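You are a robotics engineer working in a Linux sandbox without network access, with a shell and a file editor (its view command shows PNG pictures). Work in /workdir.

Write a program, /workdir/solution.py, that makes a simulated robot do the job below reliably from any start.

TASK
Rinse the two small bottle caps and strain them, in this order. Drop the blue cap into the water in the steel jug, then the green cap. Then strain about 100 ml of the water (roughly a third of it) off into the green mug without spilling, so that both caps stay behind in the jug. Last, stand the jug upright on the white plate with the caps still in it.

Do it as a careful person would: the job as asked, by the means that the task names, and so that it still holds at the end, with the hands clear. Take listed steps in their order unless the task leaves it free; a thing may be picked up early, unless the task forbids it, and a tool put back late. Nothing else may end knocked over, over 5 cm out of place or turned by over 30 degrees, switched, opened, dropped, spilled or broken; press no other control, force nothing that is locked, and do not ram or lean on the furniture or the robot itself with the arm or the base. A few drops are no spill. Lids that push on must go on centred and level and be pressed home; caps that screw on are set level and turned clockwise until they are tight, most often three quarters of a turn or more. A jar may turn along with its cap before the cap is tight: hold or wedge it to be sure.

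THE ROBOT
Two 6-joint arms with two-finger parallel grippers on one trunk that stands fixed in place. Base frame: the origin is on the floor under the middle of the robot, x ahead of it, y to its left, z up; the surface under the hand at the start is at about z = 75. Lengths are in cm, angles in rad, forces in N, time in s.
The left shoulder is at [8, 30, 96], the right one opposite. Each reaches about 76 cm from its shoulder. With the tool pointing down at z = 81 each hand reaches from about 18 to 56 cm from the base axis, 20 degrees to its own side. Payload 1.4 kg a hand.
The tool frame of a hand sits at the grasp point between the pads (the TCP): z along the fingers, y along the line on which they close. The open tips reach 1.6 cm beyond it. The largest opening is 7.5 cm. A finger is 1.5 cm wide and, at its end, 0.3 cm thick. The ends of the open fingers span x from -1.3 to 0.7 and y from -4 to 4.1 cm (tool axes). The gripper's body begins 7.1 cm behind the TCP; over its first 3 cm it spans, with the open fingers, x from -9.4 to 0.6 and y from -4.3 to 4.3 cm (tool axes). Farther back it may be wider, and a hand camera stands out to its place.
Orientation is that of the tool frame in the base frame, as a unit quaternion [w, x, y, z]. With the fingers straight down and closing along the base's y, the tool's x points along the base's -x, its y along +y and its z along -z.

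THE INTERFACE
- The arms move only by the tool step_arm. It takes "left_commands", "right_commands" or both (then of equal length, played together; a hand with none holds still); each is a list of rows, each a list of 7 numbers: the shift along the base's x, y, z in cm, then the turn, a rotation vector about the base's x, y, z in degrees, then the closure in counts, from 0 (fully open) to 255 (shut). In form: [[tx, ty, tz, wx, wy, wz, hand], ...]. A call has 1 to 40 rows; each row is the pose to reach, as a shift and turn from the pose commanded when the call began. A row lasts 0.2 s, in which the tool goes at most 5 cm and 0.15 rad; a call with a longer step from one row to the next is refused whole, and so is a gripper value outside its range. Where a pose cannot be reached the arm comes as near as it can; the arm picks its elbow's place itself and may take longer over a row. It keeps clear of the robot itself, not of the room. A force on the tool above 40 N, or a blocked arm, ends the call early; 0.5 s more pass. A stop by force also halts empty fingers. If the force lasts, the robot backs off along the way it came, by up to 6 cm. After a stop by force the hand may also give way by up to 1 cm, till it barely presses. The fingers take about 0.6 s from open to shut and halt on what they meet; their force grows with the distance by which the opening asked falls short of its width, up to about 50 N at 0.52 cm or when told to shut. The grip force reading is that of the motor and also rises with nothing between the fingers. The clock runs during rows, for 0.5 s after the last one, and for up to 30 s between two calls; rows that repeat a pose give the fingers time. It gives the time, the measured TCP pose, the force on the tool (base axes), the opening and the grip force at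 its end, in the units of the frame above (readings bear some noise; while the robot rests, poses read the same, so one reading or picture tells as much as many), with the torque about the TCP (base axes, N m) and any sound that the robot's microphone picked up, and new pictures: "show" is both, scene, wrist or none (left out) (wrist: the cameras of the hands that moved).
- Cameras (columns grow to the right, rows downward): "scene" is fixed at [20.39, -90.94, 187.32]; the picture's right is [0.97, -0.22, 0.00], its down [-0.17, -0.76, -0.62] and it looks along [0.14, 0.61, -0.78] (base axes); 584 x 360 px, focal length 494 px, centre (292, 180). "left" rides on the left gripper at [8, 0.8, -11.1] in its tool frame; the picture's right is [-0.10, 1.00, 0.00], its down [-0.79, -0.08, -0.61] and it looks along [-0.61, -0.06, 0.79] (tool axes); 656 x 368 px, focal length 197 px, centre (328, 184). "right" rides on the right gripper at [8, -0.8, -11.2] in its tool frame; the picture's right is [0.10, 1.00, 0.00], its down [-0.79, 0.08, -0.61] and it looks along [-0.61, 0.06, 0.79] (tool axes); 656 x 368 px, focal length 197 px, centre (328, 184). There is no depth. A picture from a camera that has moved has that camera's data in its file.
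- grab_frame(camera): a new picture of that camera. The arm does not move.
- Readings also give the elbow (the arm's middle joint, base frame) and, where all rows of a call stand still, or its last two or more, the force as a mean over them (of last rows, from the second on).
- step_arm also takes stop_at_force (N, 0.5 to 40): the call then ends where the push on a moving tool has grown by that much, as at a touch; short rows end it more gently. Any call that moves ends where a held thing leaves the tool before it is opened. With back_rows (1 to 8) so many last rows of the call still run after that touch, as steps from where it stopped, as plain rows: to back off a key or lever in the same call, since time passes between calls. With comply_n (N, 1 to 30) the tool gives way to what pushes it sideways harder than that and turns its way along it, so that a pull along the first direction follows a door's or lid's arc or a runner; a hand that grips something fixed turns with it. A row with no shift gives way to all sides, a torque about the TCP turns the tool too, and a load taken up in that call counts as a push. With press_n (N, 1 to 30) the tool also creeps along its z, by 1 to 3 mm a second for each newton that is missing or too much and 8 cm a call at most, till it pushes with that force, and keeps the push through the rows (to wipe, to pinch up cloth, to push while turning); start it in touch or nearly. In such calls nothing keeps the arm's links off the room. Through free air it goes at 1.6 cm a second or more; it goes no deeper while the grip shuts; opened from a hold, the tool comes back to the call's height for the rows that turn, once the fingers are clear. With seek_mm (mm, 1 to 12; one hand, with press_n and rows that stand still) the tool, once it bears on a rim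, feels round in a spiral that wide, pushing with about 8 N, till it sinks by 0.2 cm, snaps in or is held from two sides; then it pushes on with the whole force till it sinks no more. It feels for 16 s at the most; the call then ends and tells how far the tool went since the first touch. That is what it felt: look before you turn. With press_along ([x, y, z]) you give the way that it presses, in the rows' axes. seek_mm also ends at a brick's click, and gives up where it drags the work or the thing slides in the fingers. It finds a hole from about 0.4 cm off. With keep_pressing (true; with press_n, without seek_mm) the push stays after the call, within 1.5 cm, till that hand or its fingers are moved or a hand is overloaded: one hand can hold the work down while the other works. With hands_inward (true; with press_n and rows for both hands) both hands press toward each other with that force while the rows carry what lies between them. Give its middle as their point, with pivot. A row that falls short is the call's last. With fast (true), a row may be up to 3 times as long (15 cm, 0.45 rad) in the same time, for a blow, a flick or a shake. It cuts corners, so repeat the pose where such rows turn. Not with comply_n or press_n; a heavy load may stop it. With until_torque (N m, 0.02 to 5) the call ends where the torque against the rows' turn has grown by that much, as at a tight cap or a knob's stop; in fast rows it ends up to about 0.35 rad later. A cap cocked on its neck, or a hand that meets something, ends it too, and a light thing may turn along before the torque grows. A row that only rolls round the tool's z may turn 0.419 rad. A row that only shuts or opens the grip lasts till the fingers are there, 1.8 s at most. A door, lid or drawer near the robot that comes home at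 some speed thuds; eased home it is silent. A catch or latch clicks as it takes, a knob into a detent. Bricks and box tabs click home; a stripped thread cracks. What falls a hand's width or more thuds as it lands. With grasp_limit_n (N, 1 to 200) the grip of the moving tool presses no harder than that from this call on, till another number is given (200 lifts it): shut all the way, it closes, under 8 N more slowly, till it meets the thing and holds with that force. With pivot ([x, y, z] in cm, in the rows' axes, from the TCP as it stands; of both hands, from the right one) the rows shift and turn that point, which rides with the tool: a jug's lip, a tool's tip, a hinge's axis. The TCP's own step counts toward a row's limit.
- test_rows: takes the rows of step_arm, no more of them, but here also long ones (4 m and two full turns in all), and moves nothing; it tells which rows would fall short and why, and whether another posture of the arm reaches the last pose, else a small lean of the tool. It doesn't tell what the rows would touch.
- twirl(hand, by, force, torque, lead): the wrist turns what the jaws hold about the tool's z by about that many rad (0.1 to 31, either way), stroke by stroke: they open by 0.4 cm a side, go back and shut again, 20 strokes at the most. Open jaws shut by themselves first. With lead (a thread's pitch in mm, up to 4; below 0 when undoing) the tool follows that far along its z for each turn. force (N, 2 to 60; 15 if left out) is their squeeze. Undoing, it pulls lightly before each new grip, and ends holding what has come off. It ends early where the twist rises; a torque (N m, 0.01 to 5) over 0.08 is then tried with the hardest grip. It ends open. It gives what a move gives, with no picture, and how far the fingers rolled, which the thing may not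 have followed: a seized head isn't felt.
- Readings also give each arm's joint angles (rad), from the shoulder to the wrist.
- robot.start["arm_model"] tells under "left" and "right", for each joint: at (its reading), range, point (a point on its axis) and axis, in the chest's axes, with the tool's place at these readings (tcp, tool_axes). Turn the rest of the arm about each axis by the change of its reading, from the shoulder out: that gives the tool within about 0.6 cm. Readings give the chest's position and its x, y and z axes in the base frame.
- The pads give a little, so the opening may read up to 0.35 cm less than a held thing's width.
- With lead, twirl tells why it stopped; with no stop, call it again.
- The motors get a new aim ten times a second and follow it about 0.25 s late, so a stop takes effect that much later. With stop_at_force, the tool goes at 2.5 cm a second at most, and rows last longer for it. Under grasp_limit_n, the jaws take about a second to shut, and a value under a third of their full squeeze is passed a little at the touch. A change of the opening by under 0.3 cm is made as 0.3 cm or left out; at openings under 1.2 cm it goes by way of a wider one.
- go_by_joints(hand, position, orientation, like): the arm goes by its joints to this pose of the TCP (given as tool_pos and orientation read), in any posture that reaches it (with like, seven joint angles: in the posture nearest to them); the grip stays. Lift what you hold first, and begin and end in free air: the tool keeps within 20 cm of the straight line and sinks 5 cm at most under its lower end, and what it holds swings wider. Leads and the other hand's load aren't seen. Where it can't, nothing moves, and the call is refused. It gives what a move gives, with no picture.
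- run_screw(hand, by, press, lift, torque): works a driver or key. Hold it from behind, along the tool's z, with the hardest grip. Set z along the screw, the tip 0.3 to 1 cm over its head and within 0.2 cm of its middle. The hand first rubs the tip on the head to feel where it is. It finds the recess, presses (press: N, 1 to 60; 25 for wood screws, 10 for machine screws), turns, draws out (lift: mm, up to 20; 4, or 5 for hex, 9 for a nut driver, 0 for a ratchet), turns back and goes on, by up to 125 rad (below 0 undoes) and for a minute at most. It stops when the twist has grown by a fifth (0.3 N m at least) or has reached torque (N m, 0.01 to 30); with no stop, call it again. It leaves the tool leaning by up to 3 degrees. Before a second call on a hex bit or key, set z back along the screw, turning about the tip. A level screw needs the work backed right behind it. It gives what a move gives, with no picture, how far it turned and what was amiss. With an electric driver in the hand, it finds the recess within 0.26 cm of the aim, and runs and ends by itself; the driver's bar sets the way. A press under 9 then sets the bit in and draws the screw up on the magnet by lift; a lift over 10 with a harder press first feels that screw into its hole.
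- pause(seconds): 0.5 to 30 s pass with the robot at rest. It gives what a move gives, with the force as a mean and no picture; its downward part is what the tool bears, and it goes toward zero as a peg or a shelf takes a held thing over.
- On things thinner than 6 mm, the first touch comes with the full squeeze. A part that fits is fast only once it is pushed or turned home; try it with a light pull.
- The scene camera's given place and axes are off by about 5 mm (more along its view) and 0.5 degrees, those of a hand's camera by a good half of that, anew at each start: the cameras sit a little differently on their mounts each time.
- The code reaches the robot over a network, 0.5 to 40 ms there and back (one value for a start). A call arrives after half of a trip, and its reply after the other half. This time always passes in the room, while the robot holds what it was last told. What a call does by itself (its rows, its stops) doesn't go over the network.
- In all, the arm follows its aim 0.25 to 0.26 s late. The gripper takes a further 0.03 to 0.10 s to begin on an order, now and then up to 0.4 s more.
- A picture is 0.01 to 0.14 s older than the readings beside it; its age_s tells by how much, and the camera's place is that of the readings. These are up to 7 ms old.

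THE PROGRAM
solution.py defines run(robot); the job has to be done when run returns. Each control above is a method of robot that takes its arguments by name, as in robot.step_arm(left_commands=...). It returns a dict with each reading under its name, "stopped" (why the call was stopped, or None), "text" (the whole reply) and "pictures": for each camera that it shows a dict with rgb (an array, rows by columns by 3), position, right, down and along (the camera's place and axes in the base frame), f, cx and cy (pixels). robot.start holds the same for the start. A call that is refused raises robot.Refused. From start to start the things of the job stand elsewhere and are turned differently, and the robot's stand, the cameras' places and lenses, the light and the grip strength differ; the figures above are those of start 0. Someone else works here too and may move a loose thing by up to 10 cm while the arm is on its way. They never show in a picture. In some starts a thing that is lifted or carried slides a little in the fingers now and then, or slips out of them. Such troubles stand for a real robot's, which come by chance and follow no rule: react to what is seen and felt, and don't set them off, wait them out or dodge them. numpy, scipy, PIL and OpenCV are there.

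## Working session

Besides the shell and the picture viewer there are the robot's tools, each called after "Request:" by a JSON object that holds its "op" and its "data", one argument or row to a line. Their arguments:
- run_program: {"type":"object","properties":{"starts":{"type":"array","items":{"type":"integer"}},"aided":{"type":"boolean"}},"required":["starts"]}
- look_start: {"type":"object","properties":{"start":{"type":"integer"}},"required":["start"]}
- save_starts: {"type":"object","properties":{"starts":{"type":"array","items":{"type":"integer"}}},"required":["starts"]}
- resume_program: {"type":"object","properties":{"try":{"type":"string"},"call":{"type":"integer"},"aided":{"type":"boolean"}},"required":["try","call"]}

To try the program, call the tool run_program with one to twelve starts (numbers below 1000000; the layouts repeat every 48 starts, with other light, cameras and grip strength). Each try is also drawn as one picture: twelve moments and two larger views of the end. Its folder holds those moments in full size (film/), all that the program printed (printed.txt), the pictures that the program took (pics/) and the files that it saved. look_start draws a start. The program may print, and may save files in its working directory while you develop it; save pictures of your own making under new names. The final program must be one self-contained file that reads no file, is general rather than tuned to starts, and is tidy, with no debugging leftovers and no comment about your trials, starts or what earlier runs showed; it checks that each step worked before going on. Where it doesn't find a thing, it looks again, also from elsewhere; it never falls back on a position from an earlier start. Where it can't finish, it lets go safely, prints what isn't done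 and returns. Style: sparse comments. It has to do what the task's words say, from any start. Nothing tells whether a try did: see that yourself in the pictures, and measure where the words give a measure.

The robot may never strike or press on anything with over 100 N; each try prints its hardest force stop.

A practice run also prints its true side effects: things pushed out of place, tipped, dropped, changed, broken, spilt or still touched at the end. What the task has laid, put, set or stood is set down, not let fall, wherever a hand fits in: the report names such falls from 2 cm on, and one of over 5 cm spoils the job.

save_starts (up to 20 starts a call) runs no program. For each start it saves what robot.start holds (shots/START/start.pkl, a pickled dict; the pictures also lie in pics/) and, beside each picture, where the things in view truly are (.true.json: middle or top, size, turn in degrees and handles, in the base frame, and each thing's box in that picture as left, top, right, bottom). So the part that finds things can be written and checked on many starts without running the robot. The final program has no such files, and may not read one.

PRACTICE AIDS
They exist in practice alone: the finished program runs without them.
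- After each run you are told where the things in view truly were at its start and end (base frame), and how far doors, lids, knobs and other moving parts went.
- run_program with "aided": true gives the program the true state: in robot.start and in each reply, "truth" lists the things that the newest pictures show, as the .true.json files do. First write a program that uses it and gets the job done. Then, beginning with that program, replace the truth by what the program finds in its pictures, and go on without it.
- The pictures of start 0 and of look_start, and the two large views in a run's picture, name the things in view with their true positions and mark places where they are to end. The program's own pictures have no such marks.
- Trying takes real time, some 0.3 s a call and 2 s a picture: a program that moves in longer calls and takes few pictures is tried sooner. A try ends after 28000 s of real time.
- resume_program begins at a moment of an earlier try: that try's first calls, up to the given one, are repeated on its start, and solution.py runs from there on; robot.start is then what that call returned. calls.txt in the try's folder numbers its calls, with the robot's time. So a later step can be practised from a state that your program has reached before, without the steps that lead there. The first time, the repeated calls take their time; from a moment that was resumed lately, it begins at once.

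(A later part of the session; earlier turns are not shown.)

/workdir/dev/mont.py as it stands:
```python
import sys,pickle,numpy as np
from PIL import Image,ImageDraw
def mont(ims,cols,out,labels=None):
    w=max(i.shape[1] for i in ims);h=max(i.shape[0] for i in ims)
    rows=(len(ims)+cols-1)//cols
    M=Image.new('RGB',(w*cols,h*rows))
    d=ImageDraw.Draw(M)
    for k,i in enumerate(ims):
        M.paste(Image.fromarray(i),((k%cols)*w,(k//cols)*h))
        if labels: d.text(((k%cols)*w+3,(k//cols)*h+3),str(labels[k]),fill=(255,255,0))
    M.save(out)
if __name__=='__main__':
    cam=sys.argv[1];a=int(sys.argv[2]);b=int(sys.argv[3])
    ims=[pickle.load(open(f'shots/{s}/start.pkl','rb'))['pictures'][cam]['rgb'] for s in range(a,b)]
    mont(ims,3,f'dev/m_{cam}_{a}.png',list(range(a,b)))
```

View /workdir/dev/m_scene_0.png

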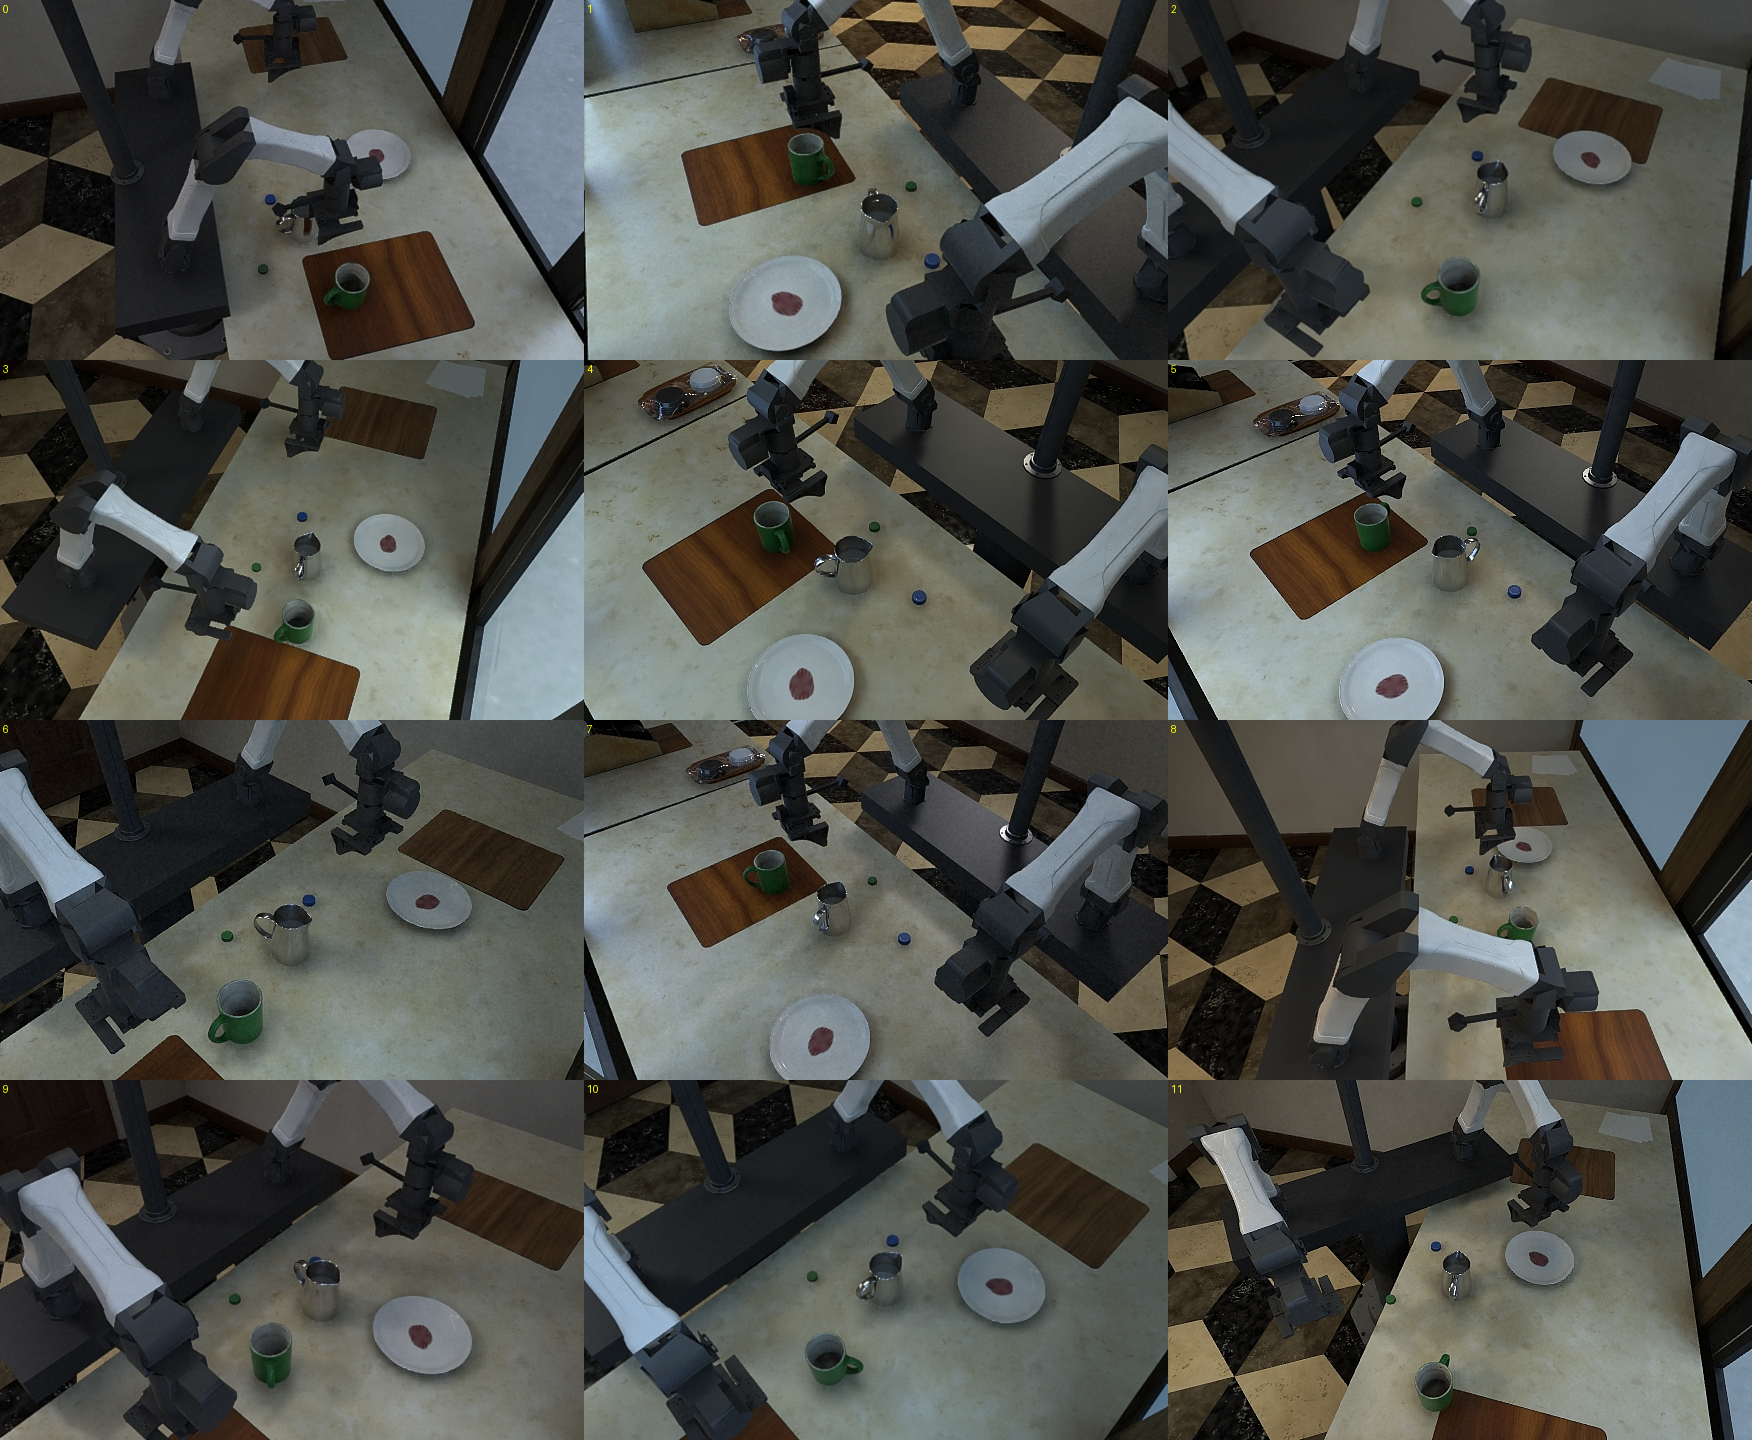

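View /workdir/dev/m_scene_12.png

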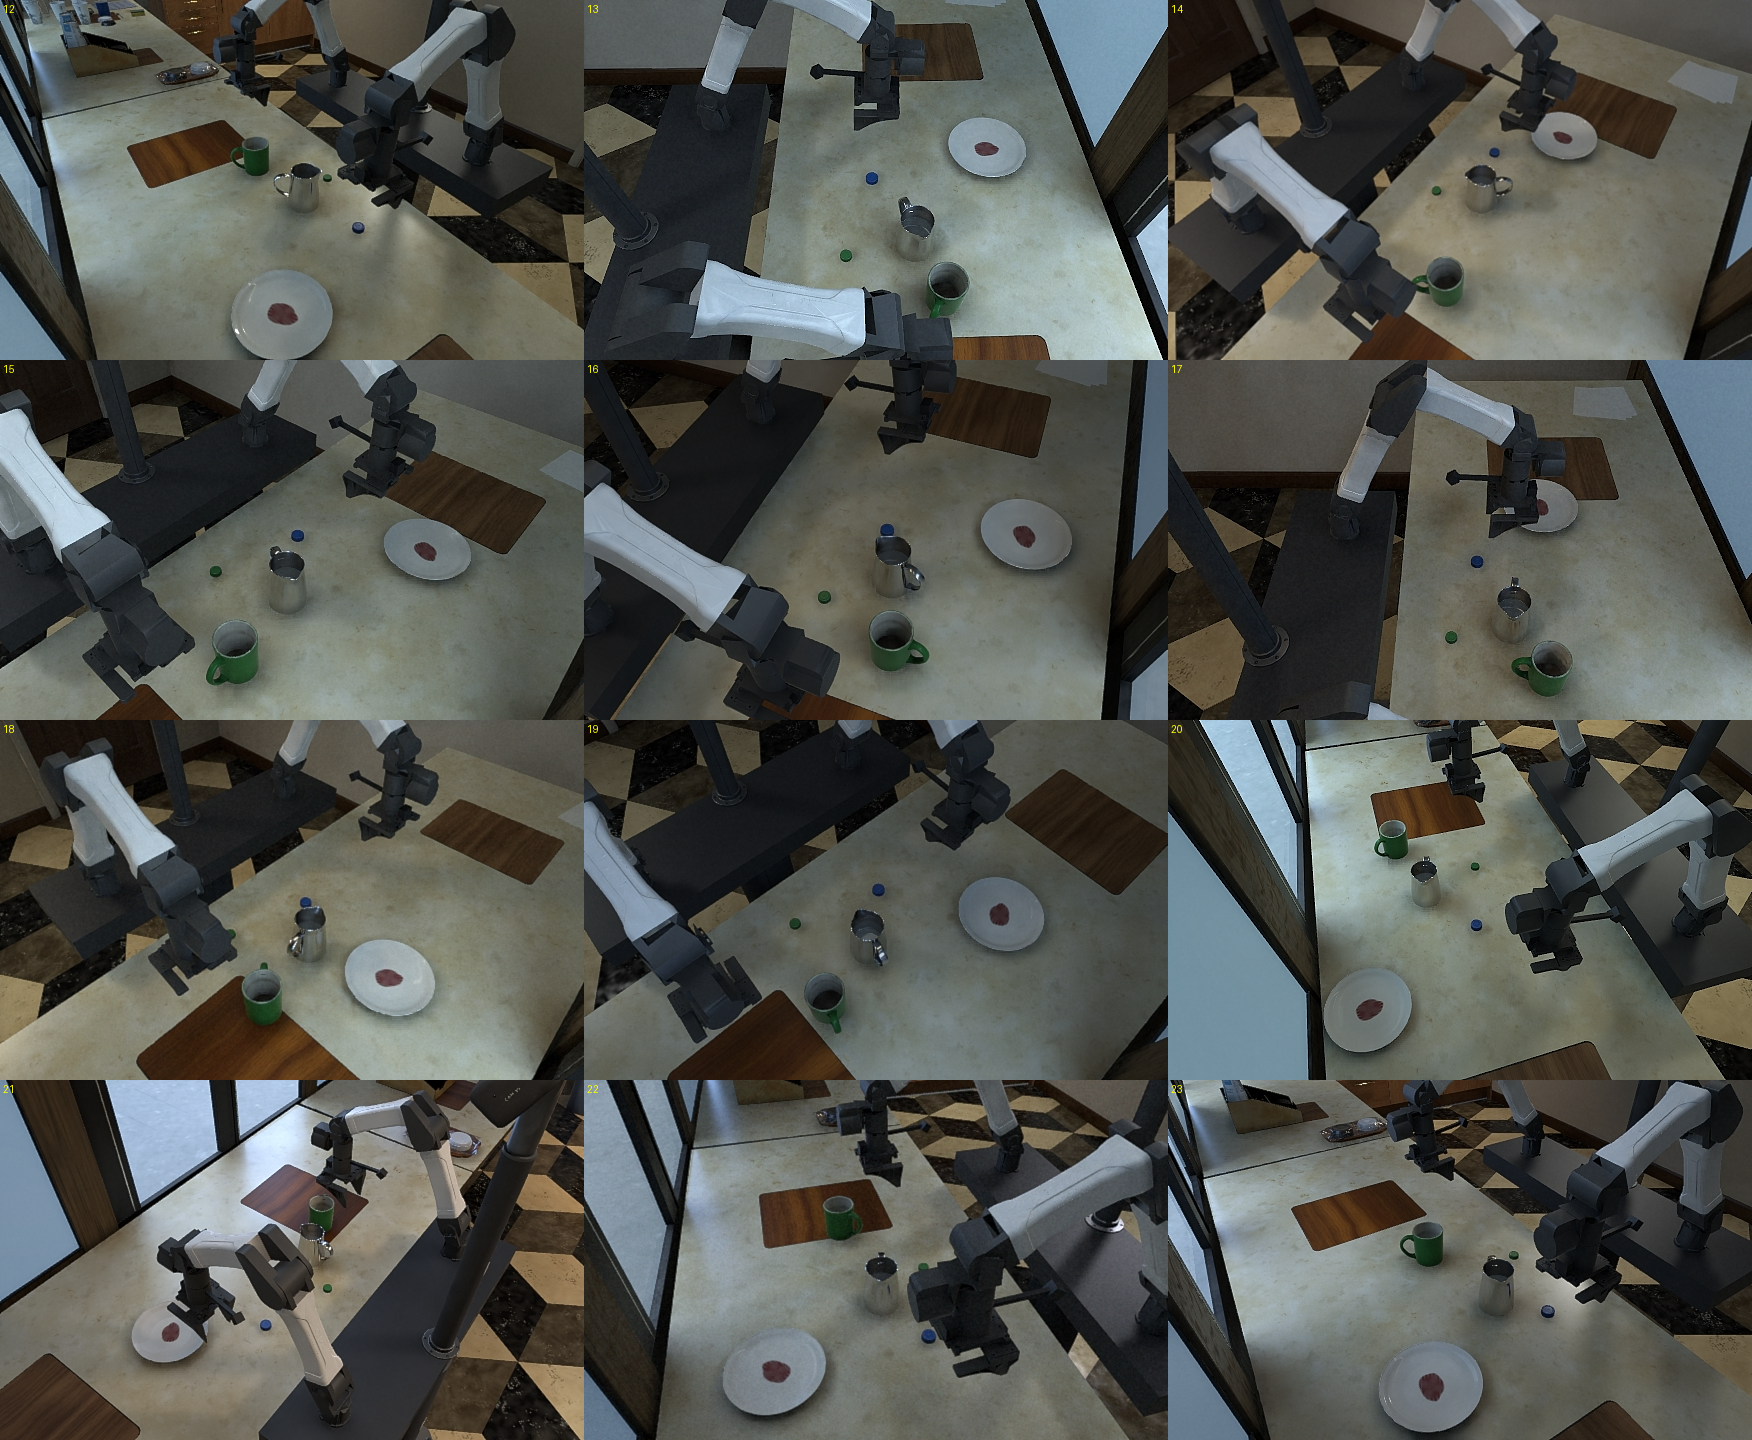

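```bash
cd /workdir; cat > dev/crop.py <<'E'
import sys,pickle,json,numpy as np,cv2
sys.path.insert(0,'dev')
from mont import mont
name=sys.argv[1]
ims=[];L=[]
for s in range(36):
    d=pickle.load(open(f'shots/{s}/start.pkl','rb'))
    for t in json.load(open(f'shots/{s}/pics/000_scene.true.json'))['things']:
        if t['name']==name and 'box' in t:
            l,u,r,b=t['box'];cx=(l+r)//2;cy=(u+b)//2
            im=cv2.getRectSubPix(d['pictures']['scene']['rgb'],(80,80),(cx,cy))
            ims.append(cv2.resize(im,(240,240),interpolation=cv2.INTER_CUBIC));L.append(f"{s} yaw{t['yaw']}")
mont(ims[:28],7,'dev/crop.png',L)
E
python3 dev/crop.py "steel milk jug"; python3 -c "
from PIL import Image
import pickle
im=Image.fromarray(pickle.load(open('shots/0/start.pkl','rb'))['pictures']['right']['rgb']);im.crop((130,20,560,240)).resize((1720,880),Image.BICUBIC).save('dev/z.png')"
```

```text
(no output)
```

View /workdir/dev/crop.png

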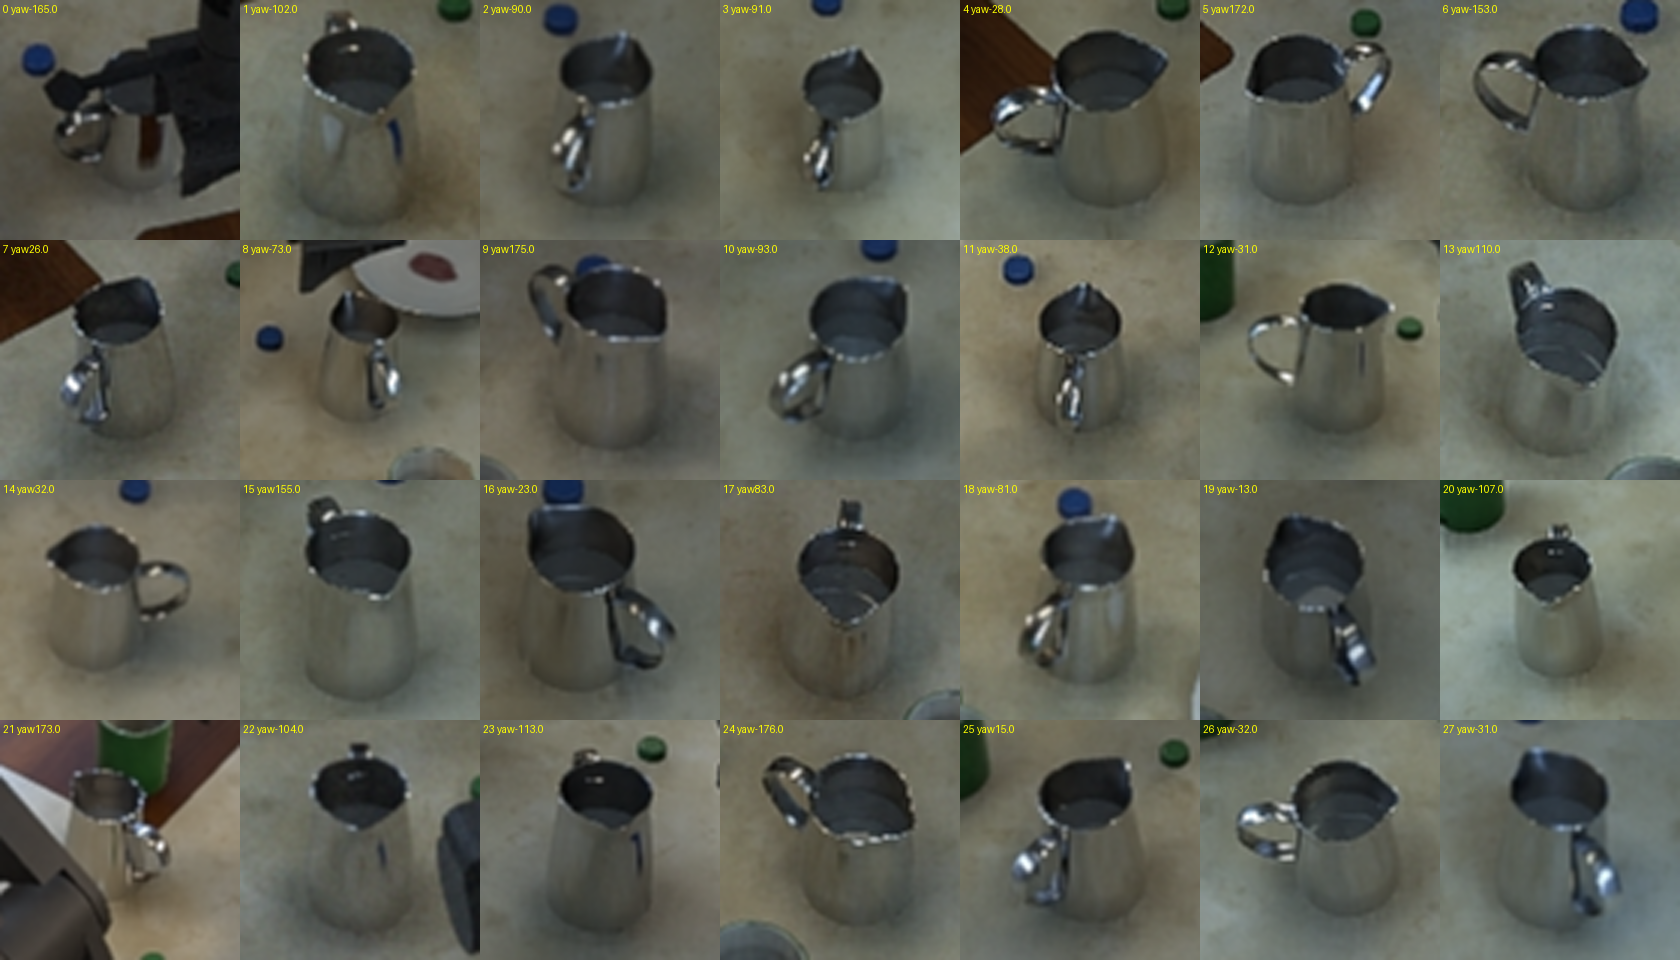

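View /workdir/dev/z.png

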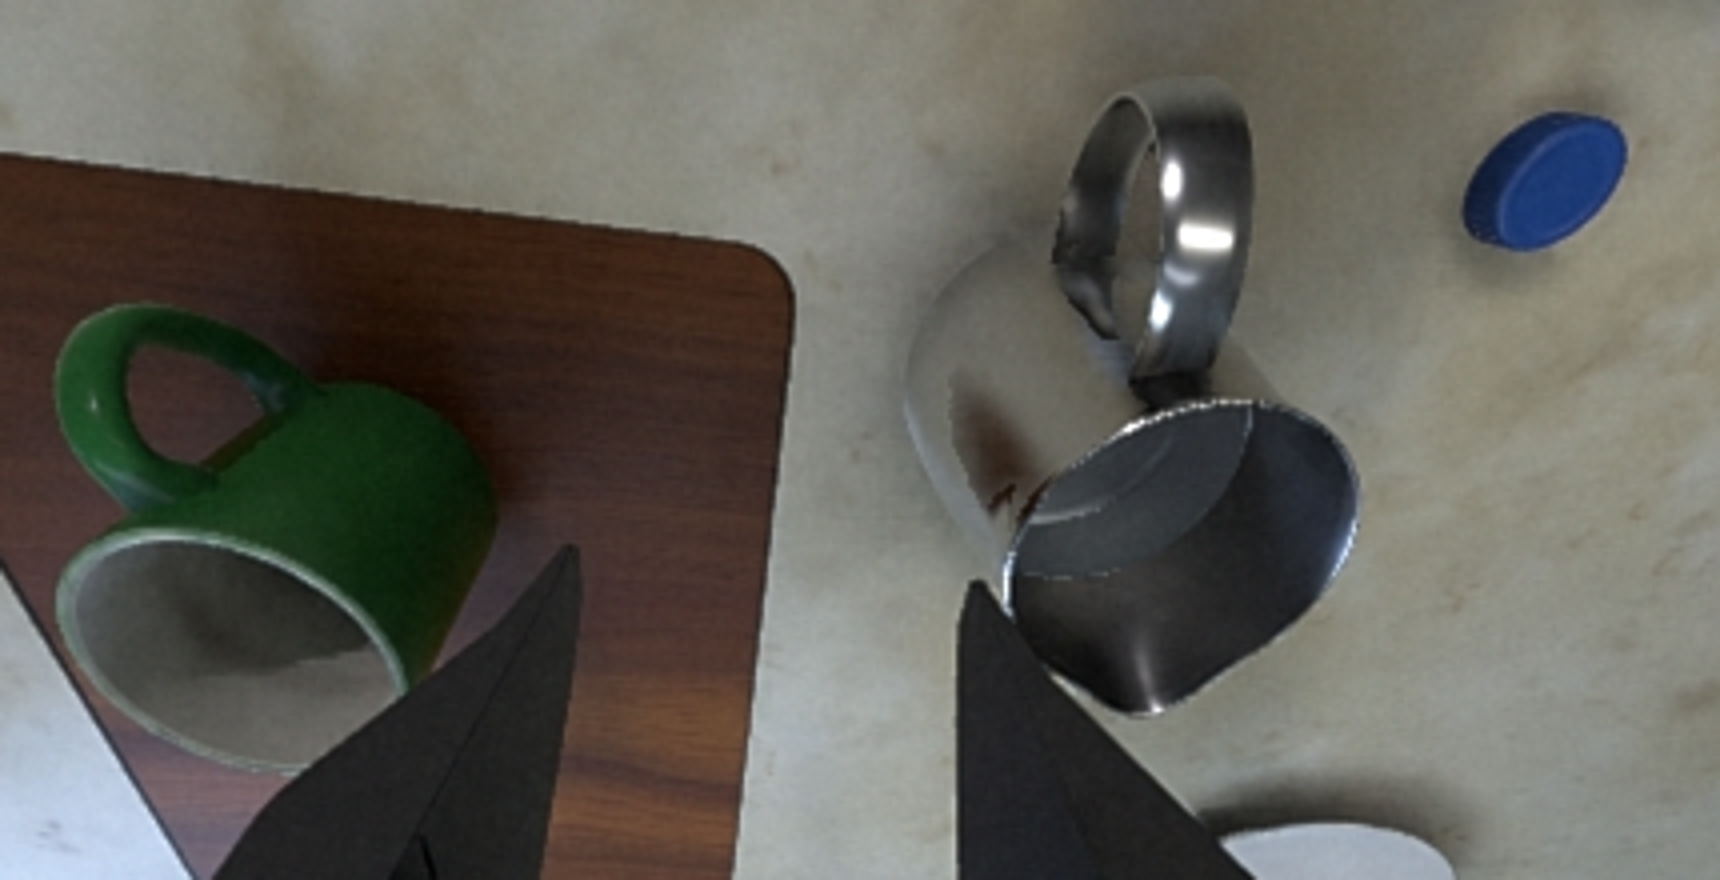

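```bash
cd /workdir; cat > dev/camerr.py <<'E'
import json,pickle,numpy as np
for s in range(36):
    d=pickle.load(open(f'shots/{s}/start.pkl','rb'))
    out=[]
    for c in ['scene','right','left']:
        p=d['pictures'][c]
        R=np.array([p['right'],p['down'],p['along']])
        for t in json.load(open(f'shots/{s}/pics/000_{c}.true.json'))['things']:
            if 'box' in t and t['name']=='lid':
                q=R@(np.array(t['centre'])-p['position']);u=q[:2]/q[2]*p['f']+[p['cx'],p['cy']]
                b=t['box'];m=np.array([b[0]+b[2],b[1]+b[3]])/2
                ray=R.T@np.array([(m[0]-p['cx'])/p['f'],(m[1]-p['cy'])/p['f'],1]);P=p['position']+ray*(t['centre'][2]-p['position'][2])/ray[2]
                out.append(f"{c[0]} {np.round(m-u,0)} {np.round((P-t['centre'])[:2],1)}")
    print(s,' | '.join(out))
E
python3 dev/camerr.py
```

```text
0 s [ 3. -0.] [ 0.8 -0.2] | s [ 3. -0.] [ 0.7 -0.1] | r [-6.  2.] [ 0.2 -0.6]
1 s [1. 3.] [0.3 0.8] | s [2. 3.] [0.2 1.2] | r [-4. -0.] [ 0.  -0.4] | l [11. -1.] [0.  1.2]
2 s [-2.  0.] [-0.4 -0.4] | s [-1.  1.] [-0.1 -0.4] | l [-4. -8.] [-1.1 -0.4] | l [-15.  -9.] [-1.1 -1.1]
3 s [-1.  3.] [ 0.1 -1.1] | s [-1.  3.] [ 0.1 -0.9] | r [-13.   2.] [ 0.5 -1.8] | r [-4. -0.] [-0.  -0.5] | l [-4. -2.] [-0.4 -0.5] | l [-7. -6.] [-1.  -0.1]
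4 s [-0.  1.] [0.3 0.2] | s [-1.  2.] [0.5 0.2] | r [-20.   8.] [ 1.1 -1.6] | r [-13.  12.] [ 1.1 -0.8] | l [5. 8.] [ 1.  -0.3]
5 s [-2.  4.] [1.1 0.5] | s [-2.  3.] [1.1 0.5] | r [-40.  40.] [4.3 0.1] | r [-2. 42.] [2.5 1.7] | l [6. 6.] [0.6 0.2]
6 s [-1. -1.] [-0.5  0.2] | s [-0. -1.] [-0.3  0.3] | r [ 17. -15.] [-1.3  0.5] | l [-3. 15.] [ 1.7 -1.1] | l [10. 40.] [ 3.7 -3.3]
7 s [-4.  3.] [1.5 0.1] | s [-4.  3.] [1.8 0.3] | r [  7. -30.] [-3.2 -2.4] | r [-12. -14.] [-0.9 -1.7] | l [-6. -6.] [-0.7 -0.2]
8 s [-0. -3.] [-0.   1.3] | s [-1. -3.] [-0.3  1.1] | l [ 2. -1.] [-0.1  0.2] | l [ -4. -22.] [-1.6  0.9]
9 s [ 1. -4.] [-0.6  1.1] | s [ 2. -2.] [0.1 0.7] | l [ 1. 32.] [ 2. -1.]
10 s [-0. -1.] [-0.3  0.2] | s [ 1. -1.] [-0.   0.3] | l [-6. 16.] [ 1.2 -1.1] | l [21. 39.] [ 2.6 -1.1]
11 s [-3.  2.] [ 0.2 -1.2] | s [-4.  2.] [-0.  -1.1] | r [-2.  7.] [1.  0.3] | l [  0. -10.] [-0.6  0.6] | l [ -7. -18.] [-2.3  1.7]
12 s [2. 1.] [-0.1  0.5] | s [2. 1.] [-0.2  0.5] | r [-50.  25.] [ 5.  -2.1] | r [-15.  19.] [2.5 0.5] | l [ 1. -4.] [-0.5  0.3] | l [ -3. -14.] [-1.4  0.9]
13 s [-2. -1.] [-0.5  0.4] | s [-3. -2.] [-0.6  0.4] | r [-16.  20.] [3.8 1.9] | r [-0. 15.] [1.9 1.7] | l [-4.  5.] [ 0.6 -0.8] | l [-13.   8.] [ 0.8 -2.6]
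14 s [ 0. -3.] [-0.6  1. ] | s [ 1. -3.] [-0.3  1. ] | l [-6.  1.] [ 0.  -0.7] | l [-21.  -1.] [-0.3 -2.1]
15 s [-4.  2.] [-0.2 -1.3] | s [-3.  2.] [-0.1 -1. ] | r [-4. 17.] [1.  0.8] | l [0. 5.] [ 0.4 -0.2]
16 s [-1. -2.] [-0.5  0.4] | s [-1. -1.] [-0.2  0.1] | r [  6. -22.] [-3.4 -2.9] | r [ -1. -15.] [-1.7 -1.4] | l [-3. -7.] [-1.1  0.1] | l [-10.  -1.] [-0.3 -1.1]
17 s [-4.  0.] [-0.9 -0. ] | s [-3. -0.] [-0.6  0.1] | l [6. 4.] [0.5 0.6] | l [22. -3.] [-0.   2.4]
18 s [1. 1.] [ 0.4 -0.2] | s [2. 1.] [0.6 0.2] | r [ 21. -16.] [-2.1  0.4] | r [ 15. -19.] [-1.5  0.5] | l [ 4. 12.] [ 1.4 -0.5]
19 s [0. 2.] [ 0.3 -0.3] | s [0. 2.] [ 0.4 -0.3] | r [ 18. -17.] [-1.4  0.7] | l [-6. -3.] [-0.4 -0.5]
20 s [-2.  2.] [0.7 0.3] | s [-2.  1.] [0.7 0.3] | r [ 5. 14.] [3.1 3.7] | r [2. 9.] [1.5 1.1] | l [0. 0.] [0.1 0. ] | l [1. 3.] [ 0.5 -0.2]
21 s [-8. -5.] [2.7 0.1] | s [-8. -5.] [ 2.9 -0.1] | r [ 3. -4.] [-0.3  0. ] | l [-3.  5.] [ 0.5 -0.6] | l [24. 23.] [2.2 0.1]
22 s [1. 2.] [0.  0.6] | s [1. 2.] [0.1 0.6] | r [ 5. 11.] [1.9 3. ] | r [0. 9.] [1.1 0.8] | l [-3.  7.] [ 1.  -0.9] | l [-8.  0.] [-0. -1.]
23 s [ 2. -1.] [-0.6  0.1] | s [ 2. -1.] [-0.5  0. ] | r [-31.   4.] [ 1.  -3.9] | r [-18.   4.] [ 0.7 -1.7] | l [-4. -0.] [-0.1 -0.5] | l [-16. -13.] [-1.5 -0.7]
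24 s [ 1. -1.] [-0.   0.4] | s [ 2. -1.] [0.2 0.5] | r [-14.  -2.] [-0.  -1.8] | l [2. 1.] [0.1 0.2] | l [10. -3.] [-0.1  1.2]
25 s [-0.  1.] [0.3 0.3] | s [-1.  1.] [0.4 0. ] | r [-29.  32.] [4.4 0.9] | r [-5. 26.] [2.2 1. ] | l [1. 3.] [ 0.4 -0.1]
26 s [-1. -3.] [-0.2 -0.7] | s [ 0. -3.] [-0.6 -0.8] | r [-2.  9.] [1.4 1.4] | r [10.  2.] [0.1 1.3] | l [6. 1.] [0.3 0.7] | l [22. -0.] [0.2 2.5]
27 s [ 1. -3.] [-0.4  1.1] | s [ 0. -3.] [-0.5  0.7] | r [-8. 23.] [2.1 1.4] | l [ 2. -8.] [-0.8  0.5] | l [ -8. -24.] [-2.   1.2]
28 s [ 4. -3.] [-0.4 -1.6] | s [ 4. -3.] [-0.6 -1.7] | r [-20.  21.] [3.4 0.9] | r [-12.  21.] [2.2 0.3] | l [ -3. -15.] [-2.   0.5] | l [ -8. -31.] [-3.   2.4]
29 s [3. 0.] [-0.5  0.6] | s [4. 0.] [-0.6  0.7] | r [15. 10.] [1.  3.1] | r [17. -3.] [-0.4  1.6] | l [ -9. -12.] [-1.4 -0. ]
30 s [ 3. -5.] [-0.6 -1. ] | s [ 3. -4.] [-0.7 -1.3] | r [ 1. -9.] [-2.1 -1.5] | r [ 1. -6.] [-1.1 -0.4] | l [-11.  -9.] [-2.3 -1. ] | l [-26. -16.] [-3.4 -1.3]
31 s [-2.  1.] [0.4 0.2] | s [-3.  1.] [0.7 0.1] | r [11. -5.] [-0.6  0.8] | r [-4.  1.] [ 0.1 -0.4] | l [-10. -41.] [-4.2  2.5]
32 s [1. 0.] [-0.1  0.2] | s [1. 0.] [-0.2  0.3] | r [-23.  19.] [ 3.  -0.1] | r [-10.  19.] [2.  0.2] | l [-12.  -8.] [-1.1 -0.9]
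33 s [-3.  1.] [1.  0.1] | r [ 30. -25.] [-3.   0.5] | r [ 13. -24.] [-1.9  0.2] | l [ 2. 11.] [ 1.3 -0.8]
34 s [ 2. -0.] [0.6 0.4] | s [3. 1.] [0.7 0.3] | r [ 4. 10.] [1.6 2.5] | r [6. 7.] [0.7 1.4] | l [ 4. -8.] [-1.1  1. ] | l [ 10. -13.] [-1.3  2.8]
35 s [1. 2.] [-0.4  0.3] | s [2. 1.] [-0.4  0.2] | r [-13.  13.] [ 1.2 -0.1] | l [  6. -16.] [-1.7  1.2] | l [ -3. -32.] [-2.5  2.1]
```

```bash
cd /workdir; cat > dev/kin.py <<'E'
import numpy as np
from scipy.spatial.transform import Rotation

UP = np.array([0.0, 0.0, 1.0])


def rot(vec):
    return Rotation.from_rotvec(np.asarray(vec, float)).as_matrix()


def rotvec(R):
    return Rotation.from_matrix(R).as_rotvec()


def unit(v):
    v = np.asarray(v, float)
    return v / np.linalg.norm(v)


def frame(R, p):
    T = np.eye(4)
    T[:3, :3], T[:3, 3] = R, p
    return T


def wrap(a):
    return (a + np.pi) % (2 * np.pi) - np.pi


def heading(a):
    return np.array([np.cos(a), np.sin(a), 0.0])


def about(axis, a):
    x, y, z = axis
    K = np.array([[0, -z, y], [z, 0, -x], [-y, x, 0]])
    return np.eye(3) + np.sin(a) * K + (1 - np.cos(a)) * K @ K


class Kinematics:
    """Six-joint arm: a yaw, three parallel pitches, a wrist yaw and a roll."""
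    JOINTS = [0, 1, 3, 4, 5, 6]

    def __init__(self, model, chest):
        J = self.JOINTS
        self.at = np.array(model["at"])[J]
        self.range = np.array(model["range"])[J]
        self.point = np.array(model["point"])[J] + chest
        self.axis = np.array([unit(model["axis"][j]) for j in J])
        self.home = frame(Rotation.from_matrix(np.array(model["tool_axes"]).T).as_matrix(),
                          np.array(model["tcp"]) + chest)
        P, A = self.point, self.axis
        self.base = P[0] * [1, 1, 0]
        out = np.cross(A[1], UP)
        self.yaw0 = np.arctan2(out[1], out[0])
        wrist = P[5] + A[5] * ((P[4] - P[5]) @ A[5])
        flat = [np.array([(p - self.base) @ out, p[2]]) for p in (P[1], P[2], P[3], wrist)]
        self.shoulder = flat[0]
        links = np.diff(flat, axis=0)
        self.length = np.linalg.norm(links, axis=1)
        self.slope0 = np.arctan2(links[:, 1], links[:, 0])
        self.wrist = self.home[:3, :3].T @ (wrist - self.home[:3, 3])
        self.swing0 = np.arcsin(self.home[:3, 2] @ A[1])
        self.swing_sign = np.sign(np.cross(A[4], self.home[:3, 2]) @ A[1])
        self.roll_sign = np.sign(A[5] @ self.home[:3, 2])

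    def chain(self, q):
        T, out = np.eye(4), []
        for p, a, d in zip(self.point, self.axis, np.asarray(q) - self.at):
            R = about(a, d)
            T = T @ frame(R, p - R @ p)
            out.append(T)
        return out

    def fk(self, q):
        return self.chain(q)[-1] @ self.home

    def ik(self, T):
        """Elbow-up joint angles for a tool pose, or None."""
        R, z = T[:3, :3], T[:3, 2]
        w = T[:3, 3] + R @ self.wrist - self.base
        yaw = np.arctan2(w[1], w[0])
        out, side = heading(yaw), heading(yaw + np.pi / 2)
        swing = np.arcsin(np.clip(z @ side, -1, 1))
        pitch = np.arctan2(z[2], z @ out)
        if pitch > np.pi / 2:
            pitch -= 2 * np.pi
        a, b, c = self.length
        d = np.array([w @ out, w[2]]) - c * np.array([np.cos(pitch), np.sin(pitch)]) - self.shoulder
        cos_bend = (d @ d - a * a - b * b) / (2 * a * b)
        if abs(cos_bend) > 1:
            return None
        bend = np.arccos(cos_bend)
        upper = np.arctan2(d[1], d[0]) + np.arctan2(b * np.sin(bend), a + b * np.cos(bend))
        drop = self.slope0 - [upper, upper - bend, pitch]
        q = self.at + [wrap(yaw - self.yaw0) * self.axis[0, 2], drop[0], drop[1] - drop[0], drop[2] - drop[1],
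                       (swing - self.swing0) * self.swing_sign, 0]
        M = self.fk(q)[:3, :3].T @ R
        q[5] = wrap(q[5] + self.roll_sign * np.arctan2(M[1, 0], M[0, 0]))
        return q

    def margin(self, q):
        return min((q - self.range[:, 0]).min(), (self.range[:, 1] - q).min())
E
cat > dev/t1.py <<'E'
import sys,pickle;sys.path.insert(0,'dev')
from kin import *
d=pickle.load(open('shots/0/start.pkl','rb'))
for h in ['left','right']:
    K=Kinematics(d['arm_model'][h],np.array(d['chest position']))
    print(K.length,K.slope0,K.wrist,K.shoulder)
    rng=np.random.default_rng(0);E=[]
    for i in range(500):
        q=K.at+rng.uniform(-.7,.7,6)
        T=K.fk(q);q2=K.ik(T)
        if q2 is not None:E.append(abs(q2-q).max())
    print(len(E),np.percentile(E,[50,90,100]))
E
python3 dev/t1.py
```

```text
[26.40362285 25.21868551  7.3990017 ] [ 1.10494169 -0.28374322 -1.56783763] [-4.40088692e+00 -4.50114982e-03 -1.66314566e+01] [ 2.000025 96.      ]
500 [0.00076107 0.00088608 0.00098677]
[26.40385577 25.22600358  7.40141426] [ 1.1024011  -0.28613703 -1.57245119] [-4.40179354e+00  7.41769901e-03 -1.66282397e+01] [ 2.00002499 96.        ]
500 [0.000581   0.00070311 0.00080037]
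```

```bash
cd /workdir; cat > dev/xbase.py <<'E'
import pickle, time


class Log:
    def __init__(self):
        self.items = []

    def add(self, tag, reply):
        self.items.append((tag, {k: v for k, v in reply.items() if k != "text"}))

    def save(self):
        pickle.dump(self.items, open("log.pkl", "wb"))


def pose_of(reply, hand):
    w, x, y, z = reply[hand + "_orientation"]
    return frame(Rotation.from_quat([x, y, z, w]).as_matrix(), reply[hand + "_tool_pos"])


def tool_frame(pos, azimuth, lean, flip=False):
    """z leans from straight down toward the azimuth; x trails behind it (or leads, flipped)."""
    z = -UP * np.cos(lean) + heading(azimuth) * np.sin(lean)
    y = heading(azimuth + np.pi / 2) * (-1 if flip else 1)
    return frame(np.column_stack([np.cross(y, z), y, z]), pos)


class Hand:
    def __init__(self, robot, name):
        self.robot, self.name = robot, name
        self.kin = Kinematics(robot.start["arm_model"][name], np.array(robot.start["chest position"])) if "arm_model" in robot.start else None
        self.last = robot.start
        self.grip = 0

    @property
    def T(self):
        return pose_of(self.last, self.name)

    @property
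    def q(self):
        return np.array(self.last[self.name + "_joint angles"])[Kinematics.JOINTS]

    def rows(self, poses, **kw):
        while len(poses):
            T0 = self.T
            rows = [list(T[:3, 3] - T0[:3, 3]) + list(np.degrees(rotvec(T[:3, :3] @ T0[:3, :3].T))) + [self.grip] for T in poses[:40]]
            self.last = self.robot.step_arm(**{self.name + "_commands": [[float(v) for v in r] for r in rows]}, **kw)
            if self.last["stopped"]:
                print("stopped", self.last["stopped"])
                break
            poses = poses[40:]
        return self.last

    def line(self, T, step=2.5, turn=0.1, hold=1, **kw):
        A = self.T
        v = rotvec(T[:3, :3] @ A[:3, :3].T)
        n = int(max(np.linalg.norm(T[:3, 3] - A[:3, 3]) / step, np.linalg.norm(v) / turn)) + 1
        return self.rows([frame(rot(v * s) @ A[:3, :3], A[:3, 3] + (T[:3, 3] - A[:3, 3]) * s) for s in np.arange(1, n + 1) / n] + [T] * hold, **kw)

    def joints(self, T, **kw):
        q1, q0 = self.kin.ik(T), self.q
        n = int(np.abs(q1 - q0).sum() / 0.1) + 2
        A = self.T
        fix = A @ np.linalg.inv(self.kin.fk(q0))
        P = [self.kin.fk(q0 + (q1 - q0) * s) for s in np.arange(1, n + 1) / n]
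        return self.rows(P + [T], **kw)

    def hold(self, n=1, **kw):
        return self.rows([self.T] * n, **kw)


def thing(reply, name, size=None):
    for t in reply["truth"]:
        if t["name"] == name and (size is None or t["size"][0] == size):
            return t
E
cat > dev/x1.py <<'E'
def run(robot):
    log = Log()
    print(type(robot.start["truth"]), str(robot.start["truth"])[:1500])
    log.add("start", robot.start)
    H = {h: Hand(robot, h) for h in ("left", "right")}
    for h in H.values():
        T = h.T; T[2, 3] = 100
        h.line(T)
    jug = np.array([42.5, 4.1, 81])
    rng = np.random.default_rng(1)
    for name, sg in (("left", 1), ("right", -1)):
        h = H[name]
        park = h.T
        n = 0
        while n < 14:
            az = rng.uniform(-np.pi, np.pi); lean = rng.uniform(0, 0.9)
            T = tool_frame([0, 0, 0], az, lean, rng.random() < 0.5)
            d = rng.uniform(9, 16)
            T[:3, 3] = jug + [0, 0, 3] - T[:3, 2] * d - T[:3, 0] * rng.uniform(1, 5)
            q = h.kin.ik(T)
            if q is None or h.kin.margin(q) < 0.15 or T[2, 3] < 91 or (T @ [8, 0, -11, 1])[2] < 93 or (T @ [-9.4, 0, -7, 1])[2] < 93:
                continue
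            U = T.copy(); U[2, 3] = 99
            if h.kin.ik(U) is None or h.kin.margin(h.kin.ik(U)) < 0.02: continue
            V = h.T; V[2, 3] = 99
            h.line(V)
            h.joints(U)
            r = h.line(T, show="wrist")
            M = h.T
            print(name, n, np.round(T[:3, 3], 1), np.round(M[:3, 3] - T[:3, 3], 2), np.round(np.degrees(rotvec(M[:3, :3] @ T[:3, :3].T)), 1), r[name + "_force"], r["time"])
            log.add(name, r)
            n += 1
        V = h.T; V[2, 3] = 99
        h.line(V)
        h.joints(park)
    r = robot.grab_frame(camera="scene")
    print(r.keys(), r["text"])
    log.add("scene", r)
    log.save()
E
cat dev/kin.py dev/xbase.py dev/x1.py > solution.py
```

```text
(no output)
```

Request:
{"op": "run_program", "data": {
  "starts": [6],
  "aided": true
}}

```text
start 6: the program ran to its end; ended at 287 s after 101 calls; force stops 0; side effects: none; picture: runs/004_start6/film.png
truly, at the start (base frame, cm): lid middle [37.0, 19.1, 75.6], turned -90.0 degrees; steel milk jug middle [42.5, 4.1, 80.5], turned -153.0 degrees; lid middle [31.0, -1.9, 75.5], turned -90.0 degrees; mug middle [50.0, -16.6, 79.7], turned -89.0 degrees; side plate middle [58.4, 37.9, 76.0], turned -142.0 degrees
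truly, at the end (base frame, cm): lid middle [37.0, 19.1, 75.6], turned -90.0 degrees; steel milk jug middle [42.5, 4.1, 80.5], turned -153.0 degrees; lid middle [31.0, -1.9, 75.5], turned -90.0 degrees; mug middle [50.0, -16.6, 79.7], turned -89.0 degrees; side plate middle [58.4, 37.9, 76.0], turned -142.0 degrees
.4, 37.9, 76.0], 'size': [20.0, 19.7, 2.0], 'yaw': -142.0, 'tilt': 0, 'foot_top_z': [75.0, 77.0]}]
left 0 [41.9  4.1 94.9] [ 0.17 -0.25  0.24] [-0.4 -0.3  0. ] [0.7, -0.4, 2.3] 10.7
left 1 [37.5  1.1 94.3] [ 0.18 -0.08  0.03] [ 0.2 -0.1  0.3] [2.6, -6.3, 1.4] 17.6
left 2 [41.1  7.4 98.6] [ 0.02 -0.    0.05] [-0.2  0.1 -0.1] [3.3, -1.9, 1.4] 30.2
left 3 [35.8  9.6 95.2] [ 0.02 -0.08  0.54] [-0.3 -0.6 -0.1] [-1.5, 0.6, 1.6] 38.8
left 4 [42.9  3.2 95.5] [-0.12  0.12 -0.49] [0.4 0.8 0.2] [1.4, -0.3, 0.7] 49.6
left 5 [42.2  4.  98. ] [-0.14 -0.05 -0.42] [ 0.6  0.6 -0.2] [-0.3, 0.3, -0.7] 57.3
left 6 [41.9  7.6 96.3] [ 0.02 -0.08  0.25] [-0.1 -0.3  0.1] [6.0, -2.8, 1.6] 67.8
left 7 [40.3  6.  94.7] [0.12 0.05 0.36] [-0.4 -0.3 -0.1] [2.8, -1.5, 2.0] 74.3
left 8 [42.   7.6 94.5] [ 0.15 -0.02  0.35] [-0.1 -0.6 -0. ] [1.9, -1.0, 1.3] 81.7
left 9 [41.9  4.  95.3] [ 0.09 -0.03  0.4 ] [-0.1 -0.2 -0. ] [1.2, 0.0, 1.3] 91.1
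left 10 [41.3 11.  92.8] [-0.03  0.11  0.8 ] [-0.6 -1.2 -0.1] [-0.2, -0.2, 1.6] 103.8
left 11 [39.4  4.4 96.2] [ 0.15 -0.2   0.08] [ 0.1 -0.1  0.2] [1.3, -0.3, 1.7] 116.0
left 12 [35.8 12.5 95.8] [-0.03 -0.    0.44] [-0.5 -0.9 -0.4] [1.2, -0.6, 2.8] 128.1
left 13 [40.2  4.4 94.6] [ 0.05 -0.22  0.27] [ 0.2  0.3 -0. ] [1.4, -0.4, 1.1] 140.4
right 0 [31.8  5.7 95.9] [ 0.06 -0.04  0.25] [ 0.2 -0.1  0.1] [1.0, 0.7, 1.8] 157.8
right 1 [38.9  2.8 98.6] [ 0.17  0.1  -0.72] [-0.4  0.8 -0.2] [8.4, 7.6, 3.2] 168.4
right 2 [40.7 -3.8 96. ] [-0.03 -0.03  0.84] [ 0.4 -1.   0.1] [1.8, 1.0, 2.0] 180.5
right 3 [36.2  2.6 94.4] [0.17 0.13 0.62] [ 0.2 -0.6  0. ] [0.1, -1.2, 0.4] 189.7
right 4 [33.9  7.7 92.3] [0.08 0.12 0.09] [-0.2 -0.4  0.1] [0.7, 2.0, 1.7] 203.2
right 5 [37.3  1.4 92.9] [ 0.14 -0.05  1.  ] [ 1.3 -1.  -0.6] [-0.2, 1.1, 1.6] 217.1
right 6 [35.1  1.  98. ] [ 0.07 -0.02  0.4 ] [ 0.5 -0.  -0.2] [0.9, 2.6, 1.3] 221.7
right 7 [40.   1.4 94.4] [0.09 0.09 0.56] [ 0.5 -0.  -0.1] [-0.3, 0.7, 0.9] 228.1
right 8 [40.3  3.5 96.6] [-0.01  0.02  0.3 ] [-0.2 -0.1  0.1] [1.3, 0.6, 1.4] 235.8
right 9 [38.9  5.  95.8] [-0.15 -0.03 -0.78] [-1.   1.3 -0.1] [5.6, 7.3, 2.9] 242.6
right 10 [41.5 -2.3 98.3] [-0.01 -0.1   0.07] [ 0.1  0.2 -0. ] [4.8, 4.2, 1.5] 255.8
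right 11 [42.2 -1.2 95. ] [0.15 0.09 0.64] [ 0.6 -0.6  0.2] [0.2, -0.4, 1.8] 259.8
right 12 [35.5  5.8 96.7] [0.03 0.01 0.07] [-0.1  0.1  0.6] [0.3, 1.4, 1.4] 270.1
right 13 [43.4 -1.5 93.6] [ 0.12 -0.14 -0.49] [-0.3  1.2 -0.3] [5.4, 2.0, 1.5] 278.7
dict_keys(['stopped', 'text', 'taken', 'truth', 'pictures']) taken
```

```bash
cd /workdir; ls runs/004_start6 runs/004_start6/pics | head -30; head -c 1500 runs/004_start6/printed.txt; head -5 runs/004_start6/calls.txt; cat > dev/v.py <<'E'
import sys,pickle;sys.path.insert(0,'dev')
from mont import mont
L=pickle.load(open(sys.argv[1]+'/log.pkl','rb'))
a,b=int(sys.argv[2]),int(sys.argv[3])
ims=[];lab=[]
for i,(t,r) in enumerate(L):
    if a<=i<b:
        for c,p in r.get('pictures',{}).items():
            if len(sys.argv)>4 and c not in sys.argv[4]: continue
            ims.append(p['rgb']);lab.append(f'{i} {t} {c}')
mont(ims,3,'dev/v.png',lab)
E
python3 dev/v.py runs/004_start6 1 13
```

```text
runs/004_start6:
calls.txt
film
film.png
log.pkl
pics
printed.txt
solution.py

runs/004_start6/pics:
000_left.json
000_left.png
000_right.json
000_right.png
000_scene.json
000_scene.png
006_left.json
006_left.png
010_left.json
010_left.png
015_left.json
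015_left.png
019_left.json
019_left.png
023_left.json
023_left.png
027_left.json
027_left.png
031_left.json
031_left.png
<class 'list'> [{'name': 'lid', 'centre': [37.0, 19.1, 75.6], 'size': [3.2, 3.2, 1.3], 'yaw': -90.0, 'tilt': 0, 'foot_top_z': [75.0, 76.3]}, {'name': 'steel milk jug', 'centre': [42.5, 4.1, 80.5], 'size': [12.5, 8.6, 11.0], 'yaw': -153.0, 'tilt': 0, 'foot_top_z': [75.0, 86.0], 'handles': [[37.0, 1.4, 82.0]]}, {'name': 'lid', 'centre': [31.0, -1.9, 75.5], 'size': [2.7, 2.7, 1.1], 'yaw': -90.0, 'tilt': 0, 'foot_top_z': [75.0, 76.1]}, {'name': 'mug', 'centre': [50.0, -16.6, 79.7], 'size': [11.6, 7.8, 9.5], 'yaw': -89.0, 'tilt': 0, 'foot_top_z': [75.0, 84.5], 'handles': [[50.2, -21.9, 80.5]]}, {'name': 'side plate', 'centre': [58.4, 37.9, 76.0], 'size': [20.0, 19.7, 2.0], 'yaw': -142.0, 'tilt': 0, 'foot_top_z': [75.0, 77.0]}]
left 0 [41.9  4.1 94.9] [ 0.17 -0.25  0.24] [-0.4 -0.3  0. ] [0.7, -0.4, 2.3] 10.7
left 1 [37.5  1.1 94.3] [ 0.18 -0.08  0.03] [ 0.2 -0.1  0.3] [2.6, -6.3, 1.4] 17.6
left 2 [41.1  7.4 98.6] [ 0.02 -0.    0.05] [-0.2  0.1 -0.1] [3.3, -1.9, 1.4] 30.2
left 3 [35.8  9.6 95.2] [ 0.02 -0.08  0.54] [-0.3 -0.6 -0.1] [-1.5, 0.6, 1.6] 38.8
left 4 [42.9  3.2 95.5] [-0.12  0.12 -0.49] [0.4 0.8 0.2] [1.4, -0.3, 0.7] 49.6
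left 5 [42.2  4.  98. ] [-0.14 -0.05 -0.42] [ 0.6  0.6 -0.2] [-0.3, 0.3, -0.7] 57.3
left 6 [41.9  7.6 96.3] [ 0.02 -0.08  0.25] [-0.1 -0.3  0.1] [6.0, -2.8, 1.6] 67.8
left 7 [40.3  6.  94.7] [0.12 0.05 0.36] [-0.4 -0.3 -0.1] [2.8, -1.5, 2.0] 74.3
left 8 [42.   7.6 94.5] [ 0.15 -0.02  0.35] [-0.1 -0.6 -0. ] [1.9, -1.0, 1.3] 81.7
left 9 [41.9  4.  95.3] [ 1 1.7 s step_arm
2 3.5 s step_arm
3 4.4 s step_arm
4 9.5 s step_arm
5 10.7 s step_arm
```

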